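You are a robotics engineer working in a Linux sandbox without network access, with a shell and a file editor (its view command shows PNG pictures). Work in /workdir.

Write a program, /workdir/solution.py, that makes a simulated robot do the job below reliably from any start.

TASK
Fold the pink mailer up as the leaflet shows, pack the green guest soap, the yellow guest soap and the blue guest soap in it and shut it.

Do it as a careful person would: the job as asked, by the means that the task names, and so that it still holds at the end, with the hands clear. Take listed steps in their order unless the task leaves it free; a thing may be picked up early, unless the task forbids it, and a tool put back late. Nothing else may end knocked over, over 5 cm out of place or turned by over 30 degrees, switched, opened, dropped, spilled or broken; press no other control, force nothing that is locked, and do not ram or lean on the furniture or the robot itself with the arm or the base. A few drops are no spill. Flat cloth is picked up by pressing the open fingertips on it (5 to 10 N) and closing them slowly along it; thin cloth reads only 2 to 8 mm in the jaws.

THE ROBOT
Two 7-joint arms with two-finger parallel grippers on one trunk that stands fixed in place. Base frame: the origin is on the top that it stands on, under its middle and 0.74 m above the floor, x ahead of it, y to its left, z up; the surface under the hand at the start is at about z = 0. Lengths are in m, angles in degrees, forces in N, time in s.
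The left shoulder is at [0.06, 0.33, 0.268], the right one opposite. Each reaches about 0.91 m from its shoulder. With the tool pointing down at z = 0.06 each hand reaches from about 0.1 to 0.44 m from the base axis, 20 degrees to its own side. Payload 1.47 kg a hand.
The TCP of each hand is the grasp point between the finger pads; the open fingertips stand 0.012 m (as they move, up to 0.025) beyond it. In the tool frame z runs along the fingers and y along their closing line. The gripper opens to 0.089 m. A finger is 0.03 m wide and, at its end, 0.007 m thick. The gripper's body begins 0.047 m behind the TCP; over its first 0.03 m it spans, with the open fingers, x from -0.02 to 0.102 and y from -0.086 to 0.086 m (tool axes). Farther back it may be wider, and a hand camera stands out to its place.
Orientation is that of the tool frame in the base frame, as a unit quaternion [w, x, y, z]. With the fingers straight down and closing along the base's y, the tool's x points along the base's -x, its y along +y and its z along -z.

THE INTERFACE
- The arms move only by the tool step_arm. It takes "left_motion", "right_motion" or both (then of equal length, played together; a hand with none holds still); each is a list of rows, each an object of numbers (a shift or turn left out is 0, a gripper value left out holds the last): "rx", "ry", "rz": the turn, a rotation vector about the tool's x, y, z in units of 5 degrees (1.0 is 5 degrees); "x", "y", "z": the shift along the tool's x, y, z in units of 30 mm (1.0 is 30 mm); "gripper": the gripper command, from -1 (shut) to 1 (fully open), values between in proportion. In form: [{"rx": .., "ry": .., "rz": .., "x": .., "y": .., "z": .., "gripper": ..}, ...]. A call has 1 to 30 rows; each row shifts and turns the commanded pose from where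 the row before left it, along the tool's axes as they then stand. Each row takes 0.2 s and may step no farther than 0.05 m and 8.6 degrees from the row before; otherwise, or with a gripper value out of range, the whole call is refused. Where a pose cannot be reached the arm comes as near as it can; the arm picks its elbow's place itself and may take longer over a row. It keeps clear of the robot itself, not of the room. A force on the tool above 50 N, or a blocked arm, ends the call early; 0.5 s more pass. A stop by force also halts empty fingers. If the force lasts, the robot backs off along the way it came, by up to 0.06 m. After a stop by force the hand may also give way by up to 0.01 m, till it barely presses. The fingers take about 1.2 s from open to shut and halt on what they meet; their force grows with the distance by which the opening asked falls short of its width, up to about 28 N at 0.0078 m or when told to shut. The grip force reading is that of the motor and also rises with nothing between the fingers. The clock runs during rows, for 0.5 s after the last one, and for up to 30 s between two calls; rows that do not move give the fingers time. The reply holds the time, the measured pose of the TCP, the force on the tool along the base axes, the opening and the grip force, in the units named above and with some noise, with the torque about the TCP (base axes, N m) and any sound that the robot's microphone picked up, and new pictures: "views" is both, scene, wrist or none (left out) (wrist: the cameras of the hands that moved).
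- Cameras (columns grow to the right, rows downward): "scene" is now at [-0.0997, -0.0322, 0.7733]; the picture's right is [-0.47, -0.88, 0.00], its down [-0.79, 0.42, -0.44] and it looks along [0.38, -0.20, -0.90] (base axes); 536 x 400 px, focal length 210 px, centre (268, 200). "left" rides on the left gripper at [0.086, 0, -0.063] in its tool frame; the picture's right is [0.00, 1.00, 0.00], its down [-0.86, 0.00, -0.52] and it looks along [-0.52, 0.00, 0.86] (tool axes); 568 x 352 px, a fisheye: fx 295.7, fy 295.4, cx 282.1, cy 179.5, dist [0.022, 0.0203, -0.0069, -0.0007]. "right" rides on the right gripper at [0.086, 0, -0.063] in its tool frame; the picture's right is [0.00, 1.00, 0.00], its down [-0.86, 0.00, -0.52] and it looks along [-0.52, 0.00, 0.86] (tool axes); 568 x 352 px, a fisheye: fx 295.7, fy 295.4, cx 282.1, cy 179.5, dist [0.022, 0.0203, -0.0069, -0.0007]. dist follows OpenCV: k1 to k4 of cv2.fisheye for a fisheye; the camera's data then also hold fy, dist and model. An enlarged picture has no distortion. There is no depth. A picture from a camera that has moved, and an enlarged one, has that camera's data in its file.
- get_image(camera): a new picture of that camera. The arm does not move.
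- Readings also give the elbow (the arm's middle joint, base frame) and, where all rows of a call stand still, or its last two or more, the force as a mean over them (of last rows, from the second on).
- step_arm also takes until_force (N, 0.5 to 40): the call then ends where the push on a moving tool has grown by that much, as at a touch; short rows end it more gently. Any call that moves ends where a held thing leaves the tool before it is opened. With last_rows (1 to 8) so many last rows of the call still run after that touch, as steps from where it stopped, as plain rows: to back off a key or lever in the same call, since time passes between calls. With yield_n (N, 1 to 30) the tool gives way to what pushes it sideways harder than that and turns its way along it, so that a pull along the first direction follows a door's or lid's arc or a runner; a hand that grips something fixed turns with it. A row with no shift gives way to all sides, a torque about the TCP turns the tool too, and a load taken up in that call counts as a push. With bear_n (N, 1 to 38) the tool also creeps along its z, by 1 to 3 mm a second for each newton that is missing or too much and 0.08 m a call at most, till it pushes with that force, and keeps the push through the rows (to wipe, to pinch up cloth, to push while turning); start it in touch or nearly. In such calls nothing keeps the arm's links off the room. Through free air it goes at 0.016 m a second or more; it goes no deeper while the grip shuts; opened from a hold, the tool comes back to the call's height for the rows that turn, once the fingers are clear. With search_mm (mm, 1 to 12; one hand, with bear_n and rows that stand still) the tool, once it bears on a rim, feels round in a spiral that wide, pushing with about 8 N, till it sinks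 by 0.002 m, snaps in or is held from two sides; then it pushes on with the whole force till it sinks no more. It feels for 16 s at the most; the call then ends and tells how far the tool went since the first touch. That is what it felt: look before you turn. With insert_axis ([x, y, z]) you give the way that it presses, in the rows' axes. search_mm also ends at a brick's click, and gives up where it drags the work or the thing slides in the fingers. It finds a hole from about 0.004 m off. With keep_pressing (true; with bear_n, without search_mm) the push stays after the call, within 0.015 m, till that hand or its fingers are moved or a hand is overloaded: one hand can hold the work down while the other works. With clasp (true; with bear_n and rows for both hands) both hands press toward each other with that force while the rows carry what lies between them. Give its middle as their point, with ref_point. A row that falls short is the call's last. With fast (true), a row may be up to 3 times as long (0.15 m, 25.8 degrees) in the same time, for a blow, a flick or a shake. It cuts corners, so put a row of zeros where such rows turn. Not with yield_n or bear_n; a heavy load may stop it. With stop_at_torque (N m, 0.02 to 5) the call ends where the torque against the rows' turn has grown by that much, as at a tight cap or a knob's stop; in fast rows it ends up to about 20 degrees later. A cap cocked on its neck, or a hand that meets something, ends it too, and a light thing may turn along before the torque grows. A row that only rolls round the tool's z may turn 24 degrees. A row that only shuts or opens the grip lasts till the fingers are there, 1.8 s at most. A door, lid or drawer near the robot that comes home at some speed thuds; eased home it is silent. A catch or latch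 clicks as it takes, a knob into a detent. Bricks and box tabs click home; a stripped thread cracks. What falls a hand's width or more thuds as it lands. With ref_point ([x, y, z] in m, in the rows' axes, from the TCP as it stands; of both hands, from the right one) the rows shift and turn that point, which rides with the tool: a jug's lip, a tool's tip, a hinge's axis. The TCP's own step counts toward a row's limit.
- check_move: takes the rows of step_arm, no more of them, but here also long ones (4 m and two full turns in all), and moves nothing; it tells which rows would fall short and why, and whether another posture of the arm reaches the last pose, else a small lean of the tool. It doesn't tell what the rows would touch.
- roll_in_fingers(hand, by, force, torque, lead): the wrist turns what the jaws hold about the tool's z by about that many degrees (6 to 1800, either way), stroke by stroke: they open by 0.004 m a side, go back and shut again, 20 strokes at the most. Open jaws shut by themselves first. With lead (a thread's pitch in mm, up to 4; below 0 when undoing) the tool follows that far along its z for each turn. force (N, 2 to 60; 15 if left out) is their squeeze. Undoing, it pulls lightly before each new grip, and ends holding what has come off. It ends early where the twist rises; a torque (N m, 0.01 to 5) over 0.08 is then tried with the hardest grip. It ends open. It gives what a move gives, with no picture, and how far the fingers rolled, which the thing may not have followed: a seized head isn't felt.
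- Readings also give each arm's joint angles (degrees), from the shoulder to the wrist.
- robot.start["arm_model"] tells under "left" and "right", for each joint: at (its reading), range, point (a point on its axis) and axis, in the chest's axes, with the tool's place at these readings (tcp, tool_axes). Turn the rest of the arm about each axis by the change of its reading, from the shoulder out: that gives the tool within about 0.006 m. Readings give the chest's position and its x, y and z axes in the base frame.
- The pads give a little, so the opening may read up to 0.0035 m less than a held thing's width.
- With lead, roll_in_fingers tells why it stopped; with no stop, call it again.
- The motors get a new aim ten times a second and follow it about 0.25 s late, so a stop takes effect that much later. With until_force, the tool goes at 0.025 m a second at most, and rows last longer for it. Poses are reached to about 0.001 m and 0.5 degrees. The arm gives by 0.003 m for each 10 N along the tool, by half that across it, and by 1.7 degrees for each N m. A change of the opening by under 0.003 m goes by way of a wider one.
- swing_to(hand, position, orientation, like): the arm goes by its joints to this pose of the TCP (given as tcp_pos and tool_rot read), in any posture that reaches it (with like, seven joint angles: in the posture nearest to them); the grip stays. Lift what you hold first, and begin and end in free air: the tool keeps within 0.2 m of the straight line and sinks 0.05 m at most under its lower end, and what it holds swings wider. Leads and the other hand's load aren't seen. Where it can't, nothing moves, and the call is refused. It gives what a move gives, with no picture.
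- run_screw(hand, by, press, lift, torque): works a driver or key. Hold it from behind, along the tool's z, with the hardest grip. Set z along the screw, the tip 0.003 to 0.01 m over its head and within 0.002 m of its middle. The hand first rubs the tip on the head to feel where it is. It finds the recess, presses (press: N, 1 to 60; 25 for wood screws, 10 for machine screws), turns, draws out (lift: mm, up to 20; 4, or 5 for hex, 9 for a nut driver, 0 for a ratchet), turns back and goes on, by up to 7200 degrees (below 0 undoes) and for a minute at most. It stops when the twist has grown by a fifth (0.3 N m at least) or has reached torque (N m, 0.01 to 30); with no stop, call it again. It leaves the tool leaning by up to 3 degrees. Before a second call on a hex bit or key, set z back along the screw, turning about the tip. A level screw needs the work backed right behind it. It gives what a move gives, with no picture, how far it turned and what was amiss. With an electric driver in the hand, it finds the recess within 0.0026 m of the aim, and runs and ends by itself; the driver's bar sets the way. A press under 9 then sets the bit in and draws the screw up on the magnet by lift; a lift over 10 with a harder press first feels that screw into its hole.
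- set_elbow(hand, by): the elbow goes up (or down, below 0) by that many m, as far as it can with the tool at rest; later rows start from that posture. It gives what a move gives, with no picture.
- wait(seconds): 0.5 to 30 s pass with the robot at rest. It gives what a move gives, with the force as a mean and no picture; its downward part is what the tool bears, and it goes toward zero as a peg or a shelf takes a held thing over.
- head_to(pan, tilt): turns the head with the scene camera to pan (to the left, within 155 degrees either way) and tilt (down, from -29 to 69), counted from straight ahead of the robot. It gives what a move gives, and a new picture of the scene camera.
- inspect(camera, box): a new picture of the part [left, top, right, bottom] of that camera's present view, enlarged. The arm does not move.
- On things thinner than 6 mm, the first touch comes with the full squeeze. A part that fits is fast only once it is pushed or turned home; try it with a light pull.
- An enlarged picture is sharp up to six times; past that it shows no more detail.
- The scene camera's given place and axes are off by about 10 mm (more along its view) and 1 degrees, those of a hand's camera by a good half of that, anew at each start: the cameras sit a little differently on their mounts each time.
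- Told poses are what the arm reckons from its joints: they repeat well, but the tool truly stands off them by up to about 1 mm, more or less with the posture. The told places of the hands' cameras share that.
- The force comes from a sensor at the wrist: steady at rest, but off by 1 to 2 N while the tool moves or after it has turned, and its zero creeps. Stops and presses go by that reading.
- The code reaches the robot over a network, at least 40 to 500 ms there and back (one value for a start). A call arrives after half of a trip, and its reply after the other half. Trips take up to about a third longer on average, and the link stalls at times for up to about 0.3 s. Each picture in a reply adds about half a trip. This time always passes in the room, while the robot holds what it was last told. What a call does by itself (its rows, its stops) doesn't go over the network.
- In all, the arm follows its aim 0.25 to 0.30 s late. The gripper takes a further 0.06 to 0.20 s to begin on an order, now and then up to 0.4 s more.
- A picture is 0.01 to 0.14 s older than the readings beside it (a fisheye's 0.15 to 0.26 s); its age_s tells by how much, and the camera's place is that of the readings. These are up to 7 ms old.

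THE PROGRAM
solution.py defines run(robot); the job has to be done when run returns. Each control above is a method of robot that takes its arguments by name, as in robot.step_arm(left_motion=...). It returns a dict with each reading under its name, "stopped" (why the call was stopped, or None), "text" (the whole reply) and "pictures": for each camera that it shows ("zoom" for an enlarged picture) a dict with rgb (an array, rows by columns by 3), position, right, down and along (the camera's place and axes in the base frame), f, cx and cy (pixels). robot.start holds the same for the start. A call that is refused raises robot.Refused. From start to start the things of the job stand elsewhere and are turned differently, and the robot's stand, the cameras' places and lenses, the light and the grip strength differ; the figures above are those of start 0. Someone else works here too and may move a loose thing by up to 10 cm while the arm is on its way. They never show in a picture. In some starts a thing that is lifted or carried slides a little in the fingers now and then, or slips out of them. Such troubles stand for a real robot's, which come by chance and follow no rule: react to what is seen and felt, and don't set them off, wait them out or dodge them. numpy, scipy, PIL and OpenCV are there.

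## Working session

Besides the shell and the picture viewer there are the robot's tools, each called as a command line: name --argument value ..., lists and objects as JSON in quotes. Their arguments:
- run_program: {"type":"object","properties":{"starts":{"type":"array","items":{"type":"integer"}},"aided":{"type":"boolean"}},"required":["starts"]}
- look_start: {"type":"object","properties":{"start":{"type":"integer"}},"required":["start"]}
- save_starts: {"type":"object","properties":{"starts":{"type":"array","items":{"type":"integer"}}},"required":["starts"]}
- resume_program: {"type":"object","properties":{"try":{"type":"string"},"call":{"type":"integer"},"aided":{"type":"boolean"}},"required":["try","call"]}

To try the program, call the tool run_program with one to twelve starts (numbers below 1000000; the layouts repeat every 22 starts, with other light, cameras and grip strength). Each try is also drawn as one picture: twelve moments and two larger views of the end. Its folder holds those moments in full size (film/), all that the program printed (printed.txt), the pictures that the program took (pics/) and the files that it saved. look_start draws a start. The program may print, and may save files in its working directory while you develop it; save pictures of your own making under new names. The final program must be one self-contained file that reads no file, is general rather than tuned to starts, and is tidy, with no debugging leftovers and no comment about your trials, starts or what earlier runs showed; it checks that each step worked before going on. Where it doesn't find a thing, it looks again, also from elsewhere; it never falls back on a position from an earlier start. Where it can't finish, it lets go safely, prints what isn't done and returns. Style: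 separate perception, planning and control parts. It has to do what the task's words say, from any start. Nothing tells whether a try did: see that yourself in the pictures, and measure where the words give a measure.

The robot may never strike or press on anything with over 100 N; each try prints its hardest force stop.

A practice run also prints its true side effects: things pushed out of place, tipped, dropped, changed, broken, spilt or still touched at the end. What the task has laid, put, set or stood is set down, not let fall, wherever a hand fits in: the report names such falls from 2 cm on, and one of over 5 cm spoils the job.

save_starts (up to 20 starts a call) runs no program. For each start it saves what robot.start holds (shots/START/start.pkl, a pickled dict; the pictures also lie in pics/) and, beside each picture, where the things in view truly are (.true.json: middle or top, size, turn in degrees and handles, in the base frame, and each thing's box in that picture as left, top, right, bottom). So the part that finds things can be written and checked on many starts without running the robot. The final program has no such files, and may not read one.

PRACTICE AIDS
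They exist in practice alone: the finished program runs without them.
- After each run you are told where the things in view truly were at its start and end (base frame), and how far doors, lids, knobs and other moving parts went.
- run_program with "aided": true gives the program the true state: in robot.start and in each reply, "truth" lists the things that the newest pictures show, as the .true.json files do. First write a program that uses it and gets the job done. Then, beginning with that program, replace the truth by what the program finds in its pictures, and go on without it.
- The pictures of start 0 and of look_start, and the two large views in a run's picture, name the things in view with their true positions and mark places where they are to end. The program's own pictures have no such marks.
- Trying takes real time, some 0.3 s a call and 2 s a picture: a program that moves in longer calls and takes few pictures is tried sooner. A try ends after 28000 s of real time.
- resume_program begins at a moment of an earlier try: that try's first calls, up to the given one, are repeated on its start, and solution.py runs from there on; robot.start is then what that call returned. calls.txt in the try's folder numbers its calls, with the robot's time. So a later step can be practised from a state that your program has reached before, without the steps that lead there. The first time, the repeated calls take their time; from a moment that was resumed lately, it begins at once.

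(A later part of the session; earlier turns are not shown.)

```bash
cd /workdir && cat src/b_perception.py
```

```text
# ======================================================================================================
# Perception: from pictures to the mailer, the soaps and the free table
# ======================================================================================================

def ramp(values, zero, one):
    return np.clip((values - zero) / (one - zero), 0, 1)


def lookup(image, pixels):
    """The image's values at any array of (column, row) places; zero outside it."""
    return ndimage.map_coordinates(image, [pixels[..., 1], pixels[..., 0]], order=1)


class View:
    """One picture with its camera, and maps of its colours; hues count from that of the green mat."""

    def __init__(self, camera, picture):
        self.camera = camera
        self.told_place = np.array(picture["position"]) * 1000
        self.told_axes = np.array([picture["right"], picture["down"], picture["along"]])
        self.told_focal = np.array([picture["f"], picture.get("fy", picture["f"])])
        self.centre = np.array([picture["cx"], picture["cy"]]) - 0.5
        self.fisheye = picture["dist"] if picture.get("model") == "fisheye" else None
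        self.correct(np.zeros(7))

        red, green, blue = np.moveaxis(cv2.GaussianBlur(np.float32(picture["rgb"]), (0, 0), 0.7) + 4, 2, 0)
        warm, cold = np.log(red / green), np.log(blue / green)
        greenish = (warm < -0.15) & (green > 30)
        mat_hue = (np.median(warm[greenish]), np.median(cold[greenish])) if greenish.mean() > 0.02 else (-0.38, -0.06)
        warm, cold, light = warm - mat_hue[0], cold - mat_hue[1], (red + green + blue) / 3
        lit, bright = ramp(light, 20, 32), ramp(light, 40, 60)
        self.mat = lit * ramp(warm, 0.24, 0.14) * ramp(abs(cold), 0.15, 0.09)
        self.pink = lit * ramp(warm, 0.54, 0.66) * ramp(cold, -0.12, -0.03)
        self.paper = bright * ramp(abs(warm - 0.43), 0.18, 0.11) * ramp(abs(cold + 0.07), 0.16, 0.09)
        self.wrapper = {
            "green": bright * ramp(cold, -0.07, -0.15) * ramp(abs(warm - 0.2), 0.2, 0.12),
            "yellow": bright * ramp(cold, -0.17, -0.3) * ramp(warm, 0.26, 0.36),
            "blue": bright * ramp(cold, 0.03, 0.1) * ramp(abs(warm - 0.22), 0.2, 0.12)}
        self.card = 1.3 * self.pink - 0.7 * self.mat - 0.3 * ramp(light, 35, 60)
        self.telling = np.ones_like(self.card)
        self.redness = red * math.exp(-mat_hue[0] - 0.42) + 0.5 * blue * math.exp(-mat_hue[1]) - 1.5 * green

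    def correct(self, error):
        """Takes in how the camera sits off its told place (3), is turned (3) and magnifies (1, per cent)."""
        self.place = self.told_place + error[:3] @ self.told_axes
        self.axes = turn(error[3:6]) @ self.told_axes
        self.focal = self.told_focal * (1 + error[6] / 100)

    def projection(self):
        return np.array([[self.focal[0], 0, self.centre[0]], [0, self.focal[1], self.centre[1]], [0, 0, 1]]) @ self.axes

    def discount(self, earlier, blank):
        """Sets aside what was pink and no part of the blank in an earlier view from here, as the leaflet's drawings."""
        beside = cv2.dilate(silhouette(earlier, blank.panel_frames()), np.ones((11, 11))) == 0
        decoys = cv2.dilate(np.float32(beside & (earlier.pink > 0.5)), np.ones((3, 3)))
        self.telling = 1 - cv2.warpPerspective(decoys, self.projection() @ np.linalg.inv(earlier.projection()),
                                               self.card.shape[::-1])
        self.card = np.minimum(self.card, self.telling)

    def pixels(self, points):
        seen = (points - self.place) @ self.axes.T
        if self.fisheye is None:
            scale = 1 / np.maximum(seen[..., 2], 1)
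        else:
            radius = np.hypot(seen[..., 0], seen[..., 1]) + 1e-9
            angle = np.minimum(np.arctan2(radius, seen[..., 2]), 1.5)
            scale = angle * np.polyval([*self.fisheye[::-1], 1], angle ** 2) / radius
        return self.centre + self.focal * seen[..., :2] * scale[..., None]


def outline_marks(outline, spacing=8):
    """Evenly spaced points on an outline, and each again a little way along it."""
    marks = []
    for a, b in zip(outline, np.roll(outline, -1, 0)):
        length = np.linalg.norm(b - a)
        count = int(length / spacing)
        marks += [[a + (b - a) * ((k + 0.5) / count + step / length) for step in (0, 1)] for k in range(count)]
    return np.array(marks)


MARKS = {name: outline_marks(panel[3]) for name, panel in PANELS.items()}


def outlines(frames):
    return [PANELS[name][3] @ axes[:, :2].T + origin for name, (axes, origin) in frames.items()]


def silhouette(view, frames):
    corners = outlines(frames)
    pixels = np.int32(view.pixels(np.vstack(corners)) * 16)
    mask = np.zeros(view.pink.shape, np.uint8)
    for polygon in np.split(pixels, np.cumsum(list(map(len, corners)))[:-1]):
        cv2.fillPoly(mask, [polygon], 1, shift=4)
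    return mask


def overlap(views, mailer):
    """How well the mailer's silhouette covers pink and nothing else."""
    frames = mailer.panel_frames()
    masks = [silhouette(view, frames) for view in views]
    return sum(cv2.mean(view.card, mask)[0] * cv2.countNonZero(mask) for view, mask in zip(views, masks))


def is_recognised(views, mailer):
    """Whether the silhouette covers mostly pink, and hardly any of the mat."""
    masks = [silhouette(view, mailer.panel_frames()) > 0 for view in views]
    pink, mat = np.hstack([[(view.pink * view.telling)[mask], view.mat[mask]] for view, mask in zip(views, masks)])
    return len(pink) > 2000 and pink.mean() > 0.55 and mat.mean() < 0.06


def climb(score, values, steps, rounds):
    """Pattern search for the values that score best, halving the steps each round."""
    values, best = np.array(values, float), score(values)
    for scale in 0.5 ** np.arange(rounds):
        moved = True
        while moved:
            moved = False
            for step in np.vstack([np.diag(steps), -np.diag(steps)]) * scale:
                while (trial := score(values + step)) > best:
                    values, best, moved = values + step, trial, True
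    return best, values


class Contour:
    """Where a view shows the edges of the mailer's silhouette, looked for within `reach` pixels."""

    def __init__(self, view, mailer, reach):
        self.view, frames = view, mailer.panel_frames()
        marks = self._marks(frames, 0)
        along = marks[:, 1] - marks[:, 0]
        normals = along[:, ::-1] * [1, -1] / (np.linalg.norm(along, axis=1, keepdims=True) + 1e-9)

        def across(image, offsets):
            return lookup(image, marks[:, None, 0] + normals[:, None] * np.asarray(offsets)[..., None])

        covered = across(np.float32(silhouette(view, frames)), [-5, -2.5, 2.5, 5])
        before, behind = covered[:, :2].max(1), covered[:, 2:].max(1)
        normals[behind > before] *= -1
        self.faces = np.sign(((self._marks(frames, 1) - marks)[:, 0] * normals).sum(1))[:, None, None]
        offsets = np.arange(-reach - 2, reach + 2.1, 0.5)
        fall = across(view.redness, offsets - 1) - across(view.redness, offsets + 1)
        border = across(view.pink, offsets - 2.5) * (1 - across(view.pink, offsets + 2.5)) > 0.5
        border &= across(view.telling, offsets - 1) * across(view.telling, offsets + 4) > 0.5
        peak = np.argmax(fall * border * (1 - 0.5 * (offsets / (reach + 2)) ** 2), 1)
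        top = fall[np.arange(len(peak)), peak][:, None]
        weights = np.maximum(fall - top / 2, 0) * (abs(offsets - offsets[peak][:, None]) <= 2) + 1e-9
        found = (weights * offsets).sum(1) / weights.sum(1)
        self.kept = (np.minimum(before, behind) < 0.1) & border[np.arange(len(peak)), peak] & (top[:, 0] > 3)
        self.normals, self.found = normals[self.kept], (marks[:, 0] + normals * found[:, None])[self.kept]

    def _marks(self, frames, faces):
        """The pixels of the marks on the card's inner (1) or outer (-1) face."""
        points = np.vstack([MARKS[name] @ axes[:, :2].T + origin for name, (axes, origin) in frames.items()])
        inward = np.repeat([axes[:, 2] for axes, _ in frames.values()], list(map(len, MARKS.values())), 0)
        return self.view.pixels(points + HALF_CARD * faces * inward[:, None])

    def misses(self, frames):
        return ((self._marks(frames, self.faces)[self.kept, 0] - self.found) * self.normals).sum(1)


def fit_contours(views, build, values, spreads, reaches):
    """Fits the values, from which `build` makes a mailer, to the contours; `spreads` say how far each may be off."""
    prior = values = np.array(values, float)
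    for reach in reaches:
        mailer = build(values)
        contours = [Contour(view, mailer, reach) for view in views]

        def misses(trial):
            frames = build(trial).panel_frames()
            return np.concatenate([contour.misses(frames) for contour in contours])

        start = misses(values)
        slopes = np.transpose([misses(values + step) - start for step in np.diag(spreads) / 100]) * 100
        change = np.zeros(len(values))
        for _ in range(5):
            weights = 1 / (1 + ((start + slopes @ change) / (0.25 * reach)) ** 2)
            change = np.linalg.solve(slopes.T * weights @ slopes + 2 * np.eye(len(values)),
                                     -slopes.T @ (weights * start) - 2 * (values - prior) / spreads)
        values = values + change * spreads
    return values


def find_flat_blank(views):
    """The flat blank's rough place, with no hint."""
    def blank(values):
        return Mailer(*(values[:2] - spin(values[2]) @ [0, 55]), values[2])

    tries = [climb(lambda values: overlap(views, blank(values)), [150, 0, yaw], [48, 48, 16], 4)
             for yaw in range(0, 360, 45)]
    return blank(max(tries, key=lambda one: one[0])[1])


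def place_mailer(views, mailer):
    """The score and the mailer, folded as it is, at the place nearby that matches best."""
    score, place = climb(lambda values: overlap(views, Mailer(*values, mailer.folds)),
                         [*mailer.xy, mailer.yaw], [24, 24, 8], 4)
    return score, Mailer(*place, mailer.folds)


def search_mailer(views, shapes, spots):
    """The mailer's rough place: near where one of its possible shapes lies, or at any of the spots."""
    guesses = [shape.moved(place) for shape in shapes for place in shapes]
    elsewhere = [Mailer(*spot, shapes[0].yaw, shapes[0].folds) for spot in spots]
    starts = [max(group, key=lambda guess: overlap(views, guess)) for group in (guesses, elsewhere)]
    return max((place_mailer(views, start) for start in starts), key=lambda found: found[0])[1]


def read_folds(views, before, expected):
    """The mailer's exact place and folds after an action that may or may not have come to what was expected."""
    loose = [name for name in PANELS if expected.folds[name] != before.folds[name] or name == "lid"]

    def score(mailer):
        surprises = {name: min(abs(fold - expected.folds[name]), abs(fold - before.folds[name]) + 15)
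                     for name, fold in mailer.folds.items()}
        return overlap(views, mailer) - sum(3 * by + 200 * (name not in loose) for name, by in surprises.items() if by)

    def scan(mailer, names):
        for name in names:
            folds = [mailer.folds[name], expected.folds[name], before.folds[name], *range(-6, 121, 12)]
            for step in (6, 3, 1.5, 0):
                mailer = max((mailer.folded({name: fold}) for fold in folds), key=score)
                folds = mailer.folds[name] + np.array([0, -step, step])
        return place_mailer(views, mailer)[1]

    def build(values):
        return Mailer(*values[:3], zip(creased, values[3:]))

    mailer = scan(max((scan(shape, loose) for shape in (expected, before)), key=score), list(PANELS)[1:])
    creased = [name for name in PANELS if abs(mailer.folds[name]) > 3.5 or name == "lid"]
    sure = [name not in (*loose, "front", "back") and mailer.folds[name] == before.folds[name] for name in creased]
    return build(fit_contours(views, build, [*mailer.xy, mailer.yaw, *map(mailer.folds.get, creased)],
                              np.array([8, 8, 3, *np.where(sure, 1.5, 6)]), (5, 3, 3)))


def calibrate(views, blank):
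    """Finds each camera's mounting error from views of the flat blank from several sides."""
    cameras = sorted({view.camera for view in views})

    def errors(values):
        return dict(zip(cameras, np.reshape(values[3:], (-1, 7))))

    def build(values):
        for view in views:
            view.correct(errors(values)[view.camera])
        return Mailer(*values[:3])

    spreads = [[12, 12, 20, 1.2, 1.2, 1.2, 0.5] if camera == "scene" else [7, 7, 10, 0.7, 0.7, 0.7, 0.5]
               for camera in cameras]
    values = fit_contours(views, build, [*blank.xy, blank.yaw] + [0] * 7 * len(cameras),
                          np.concatenate([[50, 50, 20], *spreads]), (16, 12, 8, 5, 3, 3))
    return errors(values), build(values)


def find_soap(views, colour, spots):
    """The soap of that colour near one of the spots, by its two coloured ends and the paper band between them."""
    length, width, height = SOAP_SIZE
    top = np.array([[(x, y, height) for x in xs for y in np.linspace(-20, 20, 7)]
                    for xs in ((-32, -26, -20, -15), (15, 20, 26, 32), (-9, -3, 3, 9))])
    rim = outline_marks(np.array([(1, 1), (1, -1), (-1, -1), (-1, 1)]) * [length / 2 + 3, width / 2 + 3])[:, 0]
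    around = np.array([[(*mark, z) for mark in rim] for z in (0, height)])
    best = (0.45, None)
    for view in views:
        wrapper = view.wrapper[colour]
        either = np.minimum(wrapper + view.paper, 1)

        def score(values):
            on, off = (view.pixels(Frame(*values).placed(points)) for points in (top, around))
            parts = [*lookup(wrapper, on[:2]).mean(1), lookup(view.paper, on[2]).mean()]
            return (min(parts) + np.mean(parts) + lookup(either, on).mean()) / 3 - lookup(either, off).min(0).mean() / 2

        pixels = view.pixels(np.column_stack([spots, np.full(len(spots), height)]))
        blur = 12 * view.focal[0] / view.place[2]
        likely = lookup(cv2.GaussianBlur(wrapper, (0, 0), blur) * cv2.GaussianBlur(view.paper, (0, 0), blur), pixels)
        for _ in range(4):
            if likely.max() < 0.05:
                break
            spot = spots[likely.argmax()]
            likely[np.linalg.norm(spots - spot, axis=1) < 50] = 0
            for start in sorted(([*spot, yaw] for yaw in range(0, 180, 15)), key=score)[-4:]:
                value, found = climb(score, start, [4, 4, 8], 4)
                if value > best[0]:
                    best = value, Frame(*found)
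    return best[1]


class Table:
    """A map of the table from above: how far the mat reaches, and where other things stand on it."""

    CELL, CORNER, SHAPE = 4, np.array([-400, -1000]), (280, 500)
    CELLS = CORNER + CELL * np.moveaxis(np.indices(SHAPE), 0, -1)

    def __init__(self, views, blank):
        points = np.dstack([self.CELLS, np.zeros(self.SHAPE)])
        self.bare = np.any([ndimage.binary_opening(lookup(view.mat, view.pixels(points)) > 0.5) for view in views], 0)
        near = np.linalg.norm(self.CELLS - blank.xy, axis=2) < 300
        self.bare[near] |= blank.distance(points[near]) < 8
        patches = ndimage.label(ndimage.binary_opening(self.bare, iterations=2))[0]
        mat = patches == 1 + np.argmax(np.bincount(patches.ravel())[1:])
        outline = cv2.boxPoints(cv2.minAreaRect(np.float32(self.CELLS[mat])))
        self.low, self.high = np.sort(outline, 0)[1:3]
        self.inset = -outline_distance(self.CELLS.reshape(-1, 2), outline).reshape(self.SHAPE)
        self.mark_things([])

    def mark_things(self, soaps):
        """Whatever hides the mat and is not known is a thing; a deep one may rise like the leaning leaflet."""
        things = ~self.bare & (self.inset > 25)
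        for place, radius in [(post, 100) for post in POSTS] + [(soap.xy, 60) for soap in soaps]:
            things &= np.linalg.norm(self.CELLS - place, axis=2) > radius
        things = ndimage.binary_opening(things, np.ones((4, 4)))
        outside, nearest = ndimage.distance_transform_edt(~things, self.CELL, return_indices=True)
        self.to_thing = outside - ndimage.distance_transform_edt(things, self.CELL)
        depth = ndimage.distance_transform_edt(things, (self.CELL, 1000))
        self.height = np.clip(2 * ndimage.maximum_filter(depth, (1, 15)), 65, 280)[tuple(nearest)]

    def at(self, layer, points):
        cells = (np.asarray(points)[..., :2] - self.CORNER) / self.CELL
        return ndimage.map_coordinates(layer, cells.reshape(-1, 2).T, order=1, mode="nearest").reshape(cells.shape[:-1])

    def spares_edge(self, path):
        """Whether fingertips on that path never catch on the table's far edge; leaning outward, they ride up on it."""
        inset = self.at(self.inset, path)
        least, (outward, sideways) = np.minimum.accumulate(inset), np.array(path)[:, 4:6].T
        return ((least > 0) | (inset < np.maximum(least, -42) + 1) | (outward > 0.5 * abs(sideways) + 0.1)).all()

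    def free_spots(self, spacing):
        every = np.s_[::spacing // self.CELL, ::spacing // self.CELL]
        return self.CELLS[every][np.minimum(self.inset, self.to_thing)[every] > 20]

    def free_ahead(self, y, half_width):
        """The x at which the first thing stands in a lane straight ahead."""
        x = self.CELLS[..., 0]
        return x[(self.to_thing < 0) & (x > 250) & (abs(self.CELLS[..., 1] - y) <= half_width)].min(initial=1000) - 2


class Scene:
    """All that is known of the things: the table's map, the mailer and the soaps by colour."""

    def __init__(self, table, mailer):
        self.table, self.mailer, self.soaps = table, mailer, {}

    def room_around(self, points, berth=0):
        """How near each point comes to the mast, the arms' bases and the strange things on the table."""
        x, y, z = np.moveaxis(points, -1, 0)
        mast, base = np.hypot(x, y), np.hypot(x - POSTS[1, 0], abs(y) - POSTS[1, 1])
        table = self.table
        return np.min([mast - 18, np.maximum(mast - 51, z - 80),
                       np.max([abs(x - 30) - 55, abs(y) - 25, abs(z - 90) - 12], 0),
                       base - 66 - berth, np.maximum(base - 115, abs(z - 270) - 80),
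                       np.maximum(table.at(table.to_thing, points), (z - table.at(table.height, points)) / 2)], 0)

    def to_soaps(self, points, but=None):
        others = [soap_distance(soap, points) for colour, soap in self.soaps.items() if colour != but]
        return np.min(others + [np.full(points.shape[:-1], 1000)], 0)


class Eyes:
    """Takes the pictures and keeps the scene up to date."""

    def __init__(self, call):
        self.call, self.errors, self.scene = call, {}, None
        self.overview, self.backdrops = None, []

    def _view(self, camera, picture):
        view = View(camera, picture)
        view.correct(self.errors.get(camera, np.zeros(7)))
        for earlier, blank in self.backdrops:
            if np.linalg.norm(view.place - earlier.place) < 5:
                view.discount(earlier, blank)
        return view

    def picture(self, camera):
        return self._view(camera, self.call("get_image", camera=camera)["pictures"][camera])

    def turn_head(self):
        self.overview = self._view("scene", self.call("head_to", pan=0, tilt=69)["pictures"]["scene"])

    def close_up(self, *mailers):
        """The part of the scene camera's view where the mailer may be, enlarged."""
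        corners = self.overview.pixels(np.vstack([part for mailer in mailers for part in outlines(mailer.panel_frames())]))
        size = np.array(self.overview.pink.shape[::-1]) - 1
        half = size / 2 * min(1, ((np.ptp(corners, axis=0) + 0.22 * self.overview.focal) / size).max())
        middle = np.clip((corners.min(0) + corners.max(0)) / 2, half, size - half)
        box = np.int32([middle - half, middle + half]).ravel().tolist()
        return self._view("scene", self.call("inspect", camera="scene", box=box)["pictures"]["zoom"])

    def all_views(self):
        return [self.picture(camera) for camera in (*NAME.values(), "scene")]

    def survey(self, views):
        """From several rounds of views: the cameras' errors, the blank, the soaps and the table's map."""
        blank = find_flat_blank(views[-3:])
        sharp = [view for view in views if view.camera != "scene"] + [self.close_up(blank)]
        self.errors, blank = calibrate(sharp, blank)
        for view in views:
            view.correct(self.errors[view.camera])
        self.scene, self.backdrops = Scene(Table(views, blank), blank), [(view, blank) for view in views[-3:]]
        self.find_soaps(sharp)
        self.scene.table.mark_things(self.scene.soaps.values())

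    def find_soaps(self, views):
        """Looks for every soap all over the mat."""
        table = self.scene.table
        for colour in SOAPS:
            soap = find_soap(views, colour, table.CELLS[table.inset > 8])
            if soap and table.at(table.inset, soap.xy) > 8:
                self.scene.soaps[colour] = soap

    def look(self, expected):
        """Finds the mailer and the soaps anew; tells whether the mailer was recognised."""
        views, shapes = self.all_views(), (expected, self.scene.mailer)
        place = search_mailer(views, shapes, self.scene.table.free_spots(64))
        expected, before = (shape.moved(place) for shape in shapes)
        sharp = views[:2] + [self.close_up(before, expected)]
        found = read_folds(sharp, before, expected)
        self.find_soaps(sharp)
        if is_recognised(sharp, found):
            self.scene.mailer = found
        return self.scene.mailer is found

    def confirm(self, camera):
        """A last glance before a hand lands: the mailer must still be where it was."""
        views, mailer = [self.picture(camera)], self.scene.mailer
        score, found = place_mailer(views, mailer)
        if found.off(mailer) > 12 and overlap(views, mailer) < 0.9 * score:
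            raise Trouble("the mailer is no longer where it was")

    def confirm_soap(self, camera, colour):
        """The soap as seen from right above it."""
        soap = self.scene.soaps.pop(colour)
        found = find_soap([self.picture(camera)], colour, soap.xy + block_points((-11, 11), (-11, 11)))
        if found:
            found.yaw = soap.yaw + wrap(2 * (found.yaw - soap.yaw)) / 2
            self.scene.soaps[colour] = found
        if not found or found.off(soap, 35) > 16:
            raise Trouble(f"the {colour} soap is no longer where it was")
        return found
```

```bash
cd /workdir && cat dev/shim.py; cat dev/s.sh dev/a.sh dev/l.sh; ls runs/097_start14 | head -80; tail -n 30 runs/097_start14/printed.txt | cut -c1-220
```

```text
# ---------------------------------------------------------------- DEV SHIM
import pickle, time, zlib, os, traceback
np.set_printoptions(suppress=True, linewidth=200, precision=1)
LOG = open('log.txt', 'w')
def log(*a): print(*a, file=LOG, flush=True)
def key_name(k): return 'pink mailer ' + ({'front': 'front wall', 'back': 'back wall', 'lid': 'lid', 'tuck': 'tuck flap', 'bottom': 'x'}[k] if isinstance(k, str) else NAME[k[1]] + ' ' + {'outer': 'outer wall', 'top': 'wall top', 'inner': 'inner wall', 'wing': 'lid wing'}.get(k[0], k[0]))
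def ab(k): return k[0].upper() if isinstance(k, str) else NAME[k[1]][0] + ''.join(w[0] for w in k[0].split()).upper()
def fmt(M): return '(%.0f,%.0f,%.1f) ' % (*M.xy, M.yaw) + ' '.join('%s=%.0f' % (ab(k), v) for k, v in M.folds.items() if abs(v) > 1.5)
def truth_mailer(T, old):
    m = T.get('pink mailer')
    K = {'pink mailer back wall': (0, 51.5), 'pink mailer front wall': (0, -51.5), 'pink mailer right outer wall': (103.2, 0), 'pink mailer left outer wall': (-103.2, 0)}
    P = [(K[n], T[n]['pivot']) for n in K if n in T] + ([((0, 0), m['centre'])] if m else [])
    for s in NAME:
        o = T.get('pink mailer %s outer wall' % NAME[s]); i = T.get('pink mailer %s inner wall' % NAME[s])
        if o: P.append(((s * (103.2 + 26.5 * cos(o['now'])), 0), o['centre']))
        if i and i['centre'][2] < 0.003: P += [((s * 163.2, 0), i['pivot']), ((s * 188.7, 0), i['centre'])]
    A = np.array([p[0] for p in P], float); Q = np.array([p[1][:2] for p in P]) * 1000; a = A - A.mean(0); q = Q - Q.mean(0)
    yaw = math.degrees(math.atan2((a[:, 0] * q[:, 1] - a[:, 1] * q[:, 0]).sum(), (a * q).sum()))
    return Mailer(*(Q.mean(0) - spin(yaw) @ A.mean(0)), yaw, {k: T[key_name(k)]['now'] if key_name(k) in T else old.folds[k] for k in PANELS})
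def truth_soaps(T): return {c: Frame(*np.array(T[c + ' guest soap']['centre'][:2]) * 1000, T[c + ' guest soap']['yaw']) for c in SOAPS if c + ' guest soap' in T}
def flat_m(M): return (*M.xy, M.yaw, dict(M.folds))
def flat_s(S): return {c: (*f.xy, f.yaw) for c, f in S.items()}
class Dbg:
    def __init__(s, robot, state):
        s.r = robot; s.start = dict(robot.start); s.Refused = robot.Refused; s.n = 0; s.T = {}; s.pics = []; s.act = ''
        if state: s.start['arm_model'] = state['arm_model']; s.n = state['n']
    def __getattr__(s, name):
        def f(**k):
            s.n += 1; prev = s.job.hands.last
            try: r = getattr(s.r, name)(**k)
            except s.Refused as e: log('  #%d REFUSED' % s.n, name, str(e)[:200]); raise
            s.T.update({t['name']: t for t in r.get('truth', [])})
            for c, p in (r.get('pictures') or {}).items():
                p = dict(p); p['png'] = cv2.imencode('.png', p.pop('rgb'))[1].tobytes(); s.pics.append((k.get('camera', c), p))
            ex = [l for l in r['text'].split('\n') if not l.startswith(('t:', 'left_', 'right_', 'chest', 'head pan', 'stops so far', 'hardest', 'taken', 'truth')) and 'joints allow' not in l and 'as much as was asked' not in l]
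            if name in ('step_arm', 'swing_to', 'wait'):
                H = s.job.hands; keep = H.last; H.last = r; B = s.job.scene.mailer if s.job.scene else Frame(0, 0, 0)
                log('  #%d' % s.n, name[:5], 't%.0f' % r['t'], ' '.join('%s%s F%s g%.1f' % (NAME[q][0], B.local(H.measured(q)[:3]).round(1).tolist(), np.r_[spin(-B.yaw) @ H.force(q)[:2], H.force(q)[2]].round().astype(int).tolist(), H.gap(q)) for q in NAME).replace(', ', ','), ' | '.join(ex)[:240]); H.last = keep
                joints_log(s, name, k, prev, r)
            return r
        return f
JLOG = open('joints.txt', 'w'); ROWS = {LEFT: [], RIGHT: []}
_row = Hands._row
def row(self, side, pose): ROWS[side].append(pose); return _row(self, side, pose)
Hands._row = row
def joints_log(s, name, k, prev, r):
    P = s.job.planner; out = []
    for q in NAME:
        now = np.array(r[NAME[q] + '_joint angles']); j = None
        if name == 'swing_to' and k['hand'] == NAME[q]: j = np.array(k['like'])
        if name == 'step_arm' and ROWS[q]:
            j = np.array(prev[NAME[q] + '_joint angles']); rows = ROWS[q]
            if r['stopped'] or 'short by' in r['text']:
                m = re.search(r'row (\d+)', r['text']); H = s.job.hands; keep = H.last; H.last = r; rows = rows[:int(m.group(1)) - 1 if m else 0] + [H.measured(q)]; H.last = keep
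            for p in rows[::-1][::2][::-1]: j = P.arms[q].follow(j[None], p)[0][0]
        ROWS[q] = []
        if j is not None: out.append('%s %s lee %.0f err %.0f' % (NAME[q][0], now.round(1).tolist(), P.leeway(q, now[None])[0], abs(j - now).max()) + (' pred %s' % j.round().tolist() if abs(j - now).max() > 4 else ''))
    print('#%d' % s.n, s.act, name[:5], ' | '.join(out), 'LEANT' * ('leant' in r['text']), file=JLOG, flush=True)
def dump(job, kind, before, **more):
    R = job.hands.robot; S = job.scene
    state = dict(n=R.n, arm_model=R.start['arm_model'], errors=job.eyes.errors, mailer=flat_m(S.mailer), soaps=flat_s(S.soaps), latched=job.latched, set_down=job.set_down, aim=job.hands.aim,
                 extra={k: v for k, v in job.__dict__.items() if k not in ('hands', 'eyes', 'planner', 'expected')})
    pickle.dump(dict(kind=kind, act=R.act, before=before, pics=R.pics, truth=R.T, state=state, **more), open('%04d_%s.pkl' % (R.n, kind), 'wb')); R.pics = []
def wrap_eye(name):
    real = getattr(Eyes, name, None)
    def f(self, *a):
        job = JOB; R = job.hands.robot; R.T = {}; R.pics = []; S = self.scene; before = (flat_m(S.mailer), flat_s(S.soaps)); t = time.process_time(); out = None
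        try:
            if TRUTH or not real:
                if name == 'look': self.all_views(); out = True; S.mailer = truth_mailer(R.T, a[0]); S.soaps.update(truth_soaps(R.T))
                else: self.picture(a[0])
                if name == 'confirm_soap':
                    out = truth_soaps(R.T)[a[1]]; out.yaw = S.soaps[a[1]].yaw + (out.yaw - S.soaps[a[1]].yaw + 90) % 180 - 90
                    if out.off(S.soaps[a[1]], 30) > 20: S.soaps[a[1]] = out; raise Trouble('soap moved')
            else:
                out = real(self, *a)
            return out
        finally:
            if name == 'look':
                log('LOOK #%d' % R.n, fmt(S.mailer), '%.1fs' % (time.process_time() - t), {c[0]: np.r_[f.xy, f.yaw].round().astype(int).tolist() for c, f in S.soaps.items()})
                if R.T and not TRUTH: log('TRUE     ', fmt(truth_mailer(R.T, S.mailer)), {c[0]: np.r_[f.xy, f.yaw].round().astype(int).tolist() for c, f in truth_soaps(R.T).items()})
            dump(job, name, before, args=[flat_m(x) if isinstance(x, Mailer) else x for x in a])
    setattr(Eyes, name, f)
for name in ('look', 'confirm', 'confirm_soap'): wrap_eye(name)
_attempt = Job.attempt
def attempt(self, action, *a):
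    R = self.hands.robot; R.act = action.__name__; log('ACT #%d' % R.n, R.act, [x.xy.round().tolist() if isinstance(x, Frame) else x for x in a])
    COUNT[R.act] = COUNT.get(R.act, 0) + 1
    if STOP and COUNT.get(STOP[0], 0) >= STOP[1] or sum(COUNT.values()) > MOST: raise Unfinished('dev stop')
    def act(*a):
        try: return action(*a)
        except Trouble as e: log('TROUBLE', e, [(f.name, f.lineno) for f in traceback.extract_tb(e.__traceback__)][1:]); raise
    act.__name__ = action.__name__
    return _attempt(self, act, *a)
Job.attempt = attempt; COUNT = {}
_survey = Eyes.survey
def survey(self, views):
    R = JOB.hands.robot
    try: _survey(self, views)
    finally: pickle.dump(dict(pics=R.pics, truth=R.T, table=self.scene and self.scene.table.__dict__, blank=self.scene and flat_m(self.scene.mailer), arm_model=R.start['arm_model']), open('survey.pkl', 'wb'))
    log('SURVEY', fmt(self.scene.mailer), self.scene.table.low, self.scene.table.high)
Eyes.survey = survey
_init = Job.__init__
def init(self, robot):
    global JOB
    state = RESUME and pickle.load(open(RESUME, 'rb'))['state']
    R = Dbg(robot, state); R.job = JOB = self; _init(self, R)
    if state:
        sv = pickle.load(open(os.path.dirname(RESUME) + '/survey.pkl', 'rb')); pickle.dump(sv, open('survey.pkl', 'wb'))
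        tb = Table.__new__(Table); tb.__dict__ = sv['table']; E = self.eyes; E.errors = state['errors']; E.scene = Scene(tb, Mailer(*state['mailer'])); E.scene.soaps = {c: Frame(*v) for c, v in state['soaps'].items()}
        p = dict(sv['pics'][0][1]); p['rgb'] = cv2.imdecode(np.frombuffer(p['png'], np.uint8), 1); E.overview = E._view('scene', p)
        def pc(p): p = dict(p); p['rgb'] = cv2.imdecode(np.frombuffer(p['png'], np.uint8), 1); return p
        V = [E._view(c, pc(p)) for c, p in sv['pics'][-4:-1]]; blank = Mailer(*sv['blank']) if 'blank' in sv else truth_mailer(sv['truth'], Mailer(0, 0, 0)); E.backdrops = [(v, blank) for v in V]
        self.__dict__.update(state['extra']); self.hands.aim = state['aim']; self.planner.lay_out(E.scene); R.act = "resume"; D = pickle.load(open(RESUME, "rb")); E.scene.mailer = Mailer(*D["before"][0]); E.look(Mailer(*D["args"][0]))
Job.__init__ = init
_run = run
def run(robot):
    try: _run(robot)
    except Exception: traceback.print_exc(file=LOG); print(traceback.format_exc()[-600:]); LOG.flush()
    if STOP or MOST < 200: robot.head_to(pan=150, tilt=-20)
_step = Job.step
def step(self, name, *a, **k):
    global FROM
    if FROM and FROM not in name: self.steps_done = self.__dict__.get("steps_done", []) + [name]
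    if name in self.__dict__.setdefault("steps_done", []): return
    FROM = None; _step(self, name, *a, **k); self.steps_done = self.steps_done + [name]
Job.step = step
if 'main' in globals(): Job.run = main
def snap(job, cams=('scene',)):
    for c in cams:
        if c == 'scene': job.eyes.close_up(job.mailer)
        else: job.eyes.picture(c)
    if job.hands.robot.T: log('TRUE     ', fmt(truth_mailer(job.hands.robot.T, job.mailer)))
#!/bin/bash
# one-line summary per start of a run
for d in /workdir/runs/$1*; do echo "== $(basename $d)"; grep '^ACT\|^TROUBLE' $d/log.txt | awk '/^ACT/{if($3==p)n++; else{if(p)printf "%s%s ",p,(n>1?"x"n:""); p=$3;n=1}} /^TROUBLE/{s=$0; sub(/ \[\(.*/,"",s); printf "<%s: %s> ",p,substr(s,9,70)} END{print p (n>1?"x"n:"")}' | sed 's/ carry / /g; s/fold_/f_/g'; grep '^  #' $d/log.txt | grep -v 'left the tool' | sed -E 's/^  (#[0-9]+).* g[0-9.]+ /\1 /' | awk 'NF>1' | grep -v 'heard: click$' | cut -c1-110 | head -${2:-6}; done
#!/bin/bash
# a.sh RUN_startS action k [n]: log of the k-th time of an action
awk -v a="$2" -v k="$3" '/^TRUE/{t=$0} /^LOOK/{l=$0} /^ACT/{on=0; if($3==a && ++c==k){on=1; print l; print t}} on' /workdir/runs/$1/log.txt | sed -E "s/ \{'.*//; s/step_ //; s/ the commanded pose.*//" | grep -v 'swing\|,2[45][0-9]\.[0-9]\].*,3[23][0-9]\.[0-9]\]\|,3[23][0-9]\.[0-9]\].*,[23][2-5][0-9]\.[0-9]\]' | cut -c1-190 | head -${4:-40}
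#!/bin/bash
# usage: l.sh RUN  [from to]
f=$(ls -d /workdir/runs/$1*|head -1)/log.txt
if [ -z "$2" ]; then grep -v '^  #' $f | sed "s/ [0-9.]*s {.*//; s/ {.*//" | sed -E "s/ [lr]([FB]E|O|T|I)=(8[4-9]|9[0-4])\\b//g" | cut -c1-220; grep "stopped\\|REFUSED\\|short" $f | grep -v TROUBLE | sed "s/; the commanded.*//" | cut -c1-260 | head -20
else awk -v a=$2 -v b=$3 '{n=$0; sub(/^[^#]*#/,"",n); n+=0; if(n>=a&&n<=b) print}' $f | sed "s/ [0-9.]*s {.*//" | cut -c1-220; fi
0030_look.pkl
0037_confirm_soap.pkl
0057_look.pkl
0065_confirm.pkl
0084_look.pkl
0090_confirm.pkl
0109_look.pkl
0116_confirm.pkl
0135_look.pkl
0141_confirm.pkl
0159_look.pkl
0164_confirm.pkl
0188_look.pkl
0196_confirm.pkl
0213_look.pkl
0217_confirm.pkl
0238_look.pkl
0243_confirm.pkl
0257_look.pkl
0264_confirm.pkl
0283_look.pkl
0288_confirm.pkl
0309_look.pkl
0314_confirm.pkl
0328_look.pkl
0332_look.pkl
0338_look.pkl
calls.txt
film
film.png
joints.txt
log.txt
pics
printed.txt
solution.py
survey.pkl
solution.py:2042: RuntimeWarning: Mean of empty slice.
  A = np.array([p[0] for p in P], float); Q = np.array([p[1][:2] for p in P]) * 1000; a = A - A.mean(0); q = Q - Q.mean(0)
numpy/_core/_methods.py:144: RuntimeWarning: invalid value encountered in scalar divide
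  ret = ret.dtype.type(ret / rcount)
~~~~~~~~~~~~~^^^^^^^^^^^^^^^^^^^^^^^^^^^^^^
  File "solution.py", line 2106, in f
    if R.T and not TRUTH: log('TRUE     ', fmt(truth_mailer(R.T, S.mailer)), {c[0]: np.r_[f.xy, f.yaw].round().astype(int).tolist() for c, f in truth_soaps(R.T).items()})
                                               ~~~~~~~~~~~~^^^^^^^^^^^^^^^
  File "solution.py", line 2043, in truth_mailer
    yaw = math.degrees(math.atan2((a[:, 0] * q[:, 1] - a[:, 1] * q[:, 0]).sum(), (a * q).sum()))
                                   ~^^^^^^
IndexError: too many indices for array: array is 1-dimensional, but 2 were indexed
```

```bash
cd /workdir && dev/l.sh 097_start14 283 350 | cut -c1-230
```

```text
LOOK #283 (254,-12,-90.2) F=25 B=68 L=8
ACT #283 fold_front [1]
  #284 step_ t588 l[-251.5,49.8,325.8] F[0,-1,0] g78.8 r[228.0,51.7,329.6] F[-1,-3,-4] g0.0 
  #285 swing t592 l[-293.4,80.0,250.1] F[0,-1,0] g88.8 r[228.0,51.7,329.6] F[-1,-3,-4] g0.0 
  #286 step_ t594 l[-45.1,15.8,250.3] F[0,-1,0] g88.8 r[228.0,51.7,329.6] F[-1,-3,-4] g0.0 
  #287 step_ t596 l[-45.3,15.5,57.5] F[0,-1,0] g88.8 r[227.9,51.7,329.6] F[-1,-3,-4] g0.0 
  #289 step_ t598 l[-44.8,15.6,11.9] F[0,0,0] g88.8 r[228.0,51.7,329.6] F[-1,-3,-4] g0.0 
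  #290 step_ t601 l[-44.2,16.1,3.7] F[-7,-5,24] g89.2 r[228.0,51.7,329.6] F[-1,-3,-4] g0.0 
  #291 step_ t602 l[-44.5,16.1,3.9] F[-2,4,20] g89.2 r[228.0,51.7,329.6] F[-1,-3,-4] g0.0 
  #292 step_ t603 l[-44.4,16.1,3.7] F[-3,1,32] g89.2 r[228.0,51.6,329.7] F[-1,-3,-4] g0.0 
  #293 swing t606 l[-44.5,16.1,3.7] F[-3,1,31] g89.2 r[269.0,82.4,249.6] F[0,-2,-2] g0.0 
  #294 step_ t609 l[-44.5,16.1,3.7] F[-3,1,32] g89.2 r[70.1,-123.6,249.9] F[0,-1,0] g0.0 
  #295 step_ t611 l[-44.5,16.1,3.7] F[-3,1,31] g89.2 r[69.9,-123.9,9.5] F[0,-1,0] g0.0 
  #296 step_ t616 l[-44.6,16.7,3.6] F[-2,2,31] g89.2 r[71.0,-29.6,28.4] F[3,-11,10] g0.0 
  #297 wait t647 l[-44.7,16.8,3.6] F[-3,2,30] g89.7 r[71.2,-27.9,27.2] F[3,-7,6] g0.0 
  #298 step_ t650 l[-44.7,16.8,3.6] F[-3,2,31] g89.7 r[69.8,-86.6,74.8] F[0,-1,-1] g0.0 
  #299 step_ t653 l[-44.6,16.8,3.6] F[-3,2,30] g89.7 r[69.8,-86.1,250.0] F[0,-1,0] g0.0 
  #300 step_ t656 l[-44.6,16.7,3.6] F[-3,2,30] g89.7 r[269.9,82.3,250.2] F[0,-1,-2] g0.0 
  #301 step_ t659 l[-49.2,10.6,249.7] F[0,0,0] g88.8 r[269.2,82.3,250.2] F[0,-2,-2] g0.0 
  #302 step_ t662 l[-293.9,79.6,250.0] F[0,-1,0] g88.8 r[269.1,82.3,250.2] F[0,-2,-2] g0.0 
  #303 step_ t664 l[-293.8,79.8,249.1] F[0,-1,0] g9.6 r[269.2,82.3,250.2] F[0,-2,-2] g0.0 
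  #304 swing t667 l[-252.4,49.3,329.4] F[0,-1,0] g0.0 r[269.2,82.3,250.2] F[0,-2,-2] g0.0 
  #305 swing t669 l[-252.5,49.3,329.4] F[0,-1,0] g0.0 r[227.8,51.3,330.3] F[-1,-3,-4] g0.0 
LOOK #309 (252,-12,-89.6) F=90 B=67 L=9 lFE=-12 rFE=-11
ACT #309 carry [[275.0, -90.0]]
  #310 step_ t674 l[-251.6,54.4,330.5] F[0,-1,0] g36.0 r[228.7,51.1,329.9] F[-1,-3,-4] g0.0 
  #311 swing t676 l[-292.4,85.7,249.5] F[0,-1,0] g36.0 r[228.7,51.2,329.9] F[-1,-3,-4] g0.0 
  #312 step_ t679 l[0.4,110.4,249.7] F[0,-1,0] g36.0 r[228.7,51.1,330.0] F[-1,-3,-4] g0.0 
  #313 step_ t680 l[-0.3,110.1,244.8] F[0,-1,0] g36.0 r[228.7,51.2,329.9] F[-1,-3,-4] g0.0 
  #315 step_ t681 l[0.3,109.9,200.3] F[0,-1,0] g36.0 r[228.7,51.1,329.9] F[-1,-3,-4] g0.0 
  #316 step_ t682 l[0.2,102.9,171.4] F[0,-1,0] g36.0 r[228.8,51.1,329.9] F[-1,-3,-4] g0.0 
  #317 step_ t684 l[0.2,103.0,171.2] F[0,-1,0] g2.7 r[228.7,51.1,329.9] F[-1,-3,-4] g0.0 
  #318 step_ t688 l[79.8,125.5,171.5] F[0,-1,0] g2.7 r[228.8,51.1,329.9] F[-1,-3,-4] g0.0 
  #319 step_ t690 l[79.8,125.5,171.3] F[0,-1,0] g30.0 r[228.7,51.1,329.9] F[-1,-3,-4] g0.0 
  #320 step_ t691 l[79.2,137.3,214.6] F[0,-1,0] g30.0 r[228.7,51.2,329.9] F[-1,-3,-4] g0.0 
  #321 step_ t692 l[79.7,136.5,250.4] F[0,-1,0] g30.0 r[228.7,51.1,329.9] F[-1,-3,-4] g0.0 heard: thud, thud, thud
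  #322 step_ t696 l[-291.5,86.3,250.1] F[0,-1,0] g30.0 r[228.9,51.0,329.8] F[-1,-3,-3] g0.0 
  #323 step_ t698 l[-291.4,86.5,250.4] F[0,-1,0] g0.0 r[229.0,51.2,329.9] F[-1,-3,-4] g0.0 
  #324 swing t700 l[-250.6,54.6,330.5] F[0,-1,0] g0.0 r[229.0,51.1,329.9] F[-1,-3,-4] g0.0 
LOOK #328 (252,-12,-89.6) F=90 B=67 L=9 lFE=-12 rFE=-11
LOOK #332 (252,-12,-89.6) F=90 B=67 L=9 lFE=-12 rFE=-11
  #333 swing t709 l[-210.7,59.3,249.6] F[0,-1,0] g0.0 r[229.0,51.1,329.9] F[-1,-3,-3] g0.0 
  #334 swing t712 l[-210.8,59.6,250.0] F[0,0,0] g0.0 r[189.2,56.7,250.2] F[0,-2,-1] g0.0 
LOOK #338 (252,-12,-89.6) F=90 B=67 L=9 lFE=-12 rFE=-11
  #339 swing t721 l[-141.1,9.1,290.1] F[0,-1,0] g0.0 r[189.2,56.8,250.3] F[0,-2,-1] g0.0 
  #340 swing t727 l[-141.0,9.1,290.0] F[0,-1,0] g0.0 r[118.3,6.7,289.9] F[-1,-2,-3] g0.0 
LOOK #344 (252,-12,-89.6) F=90 B=67 L=9 lFE=-12 rFE=-11
```

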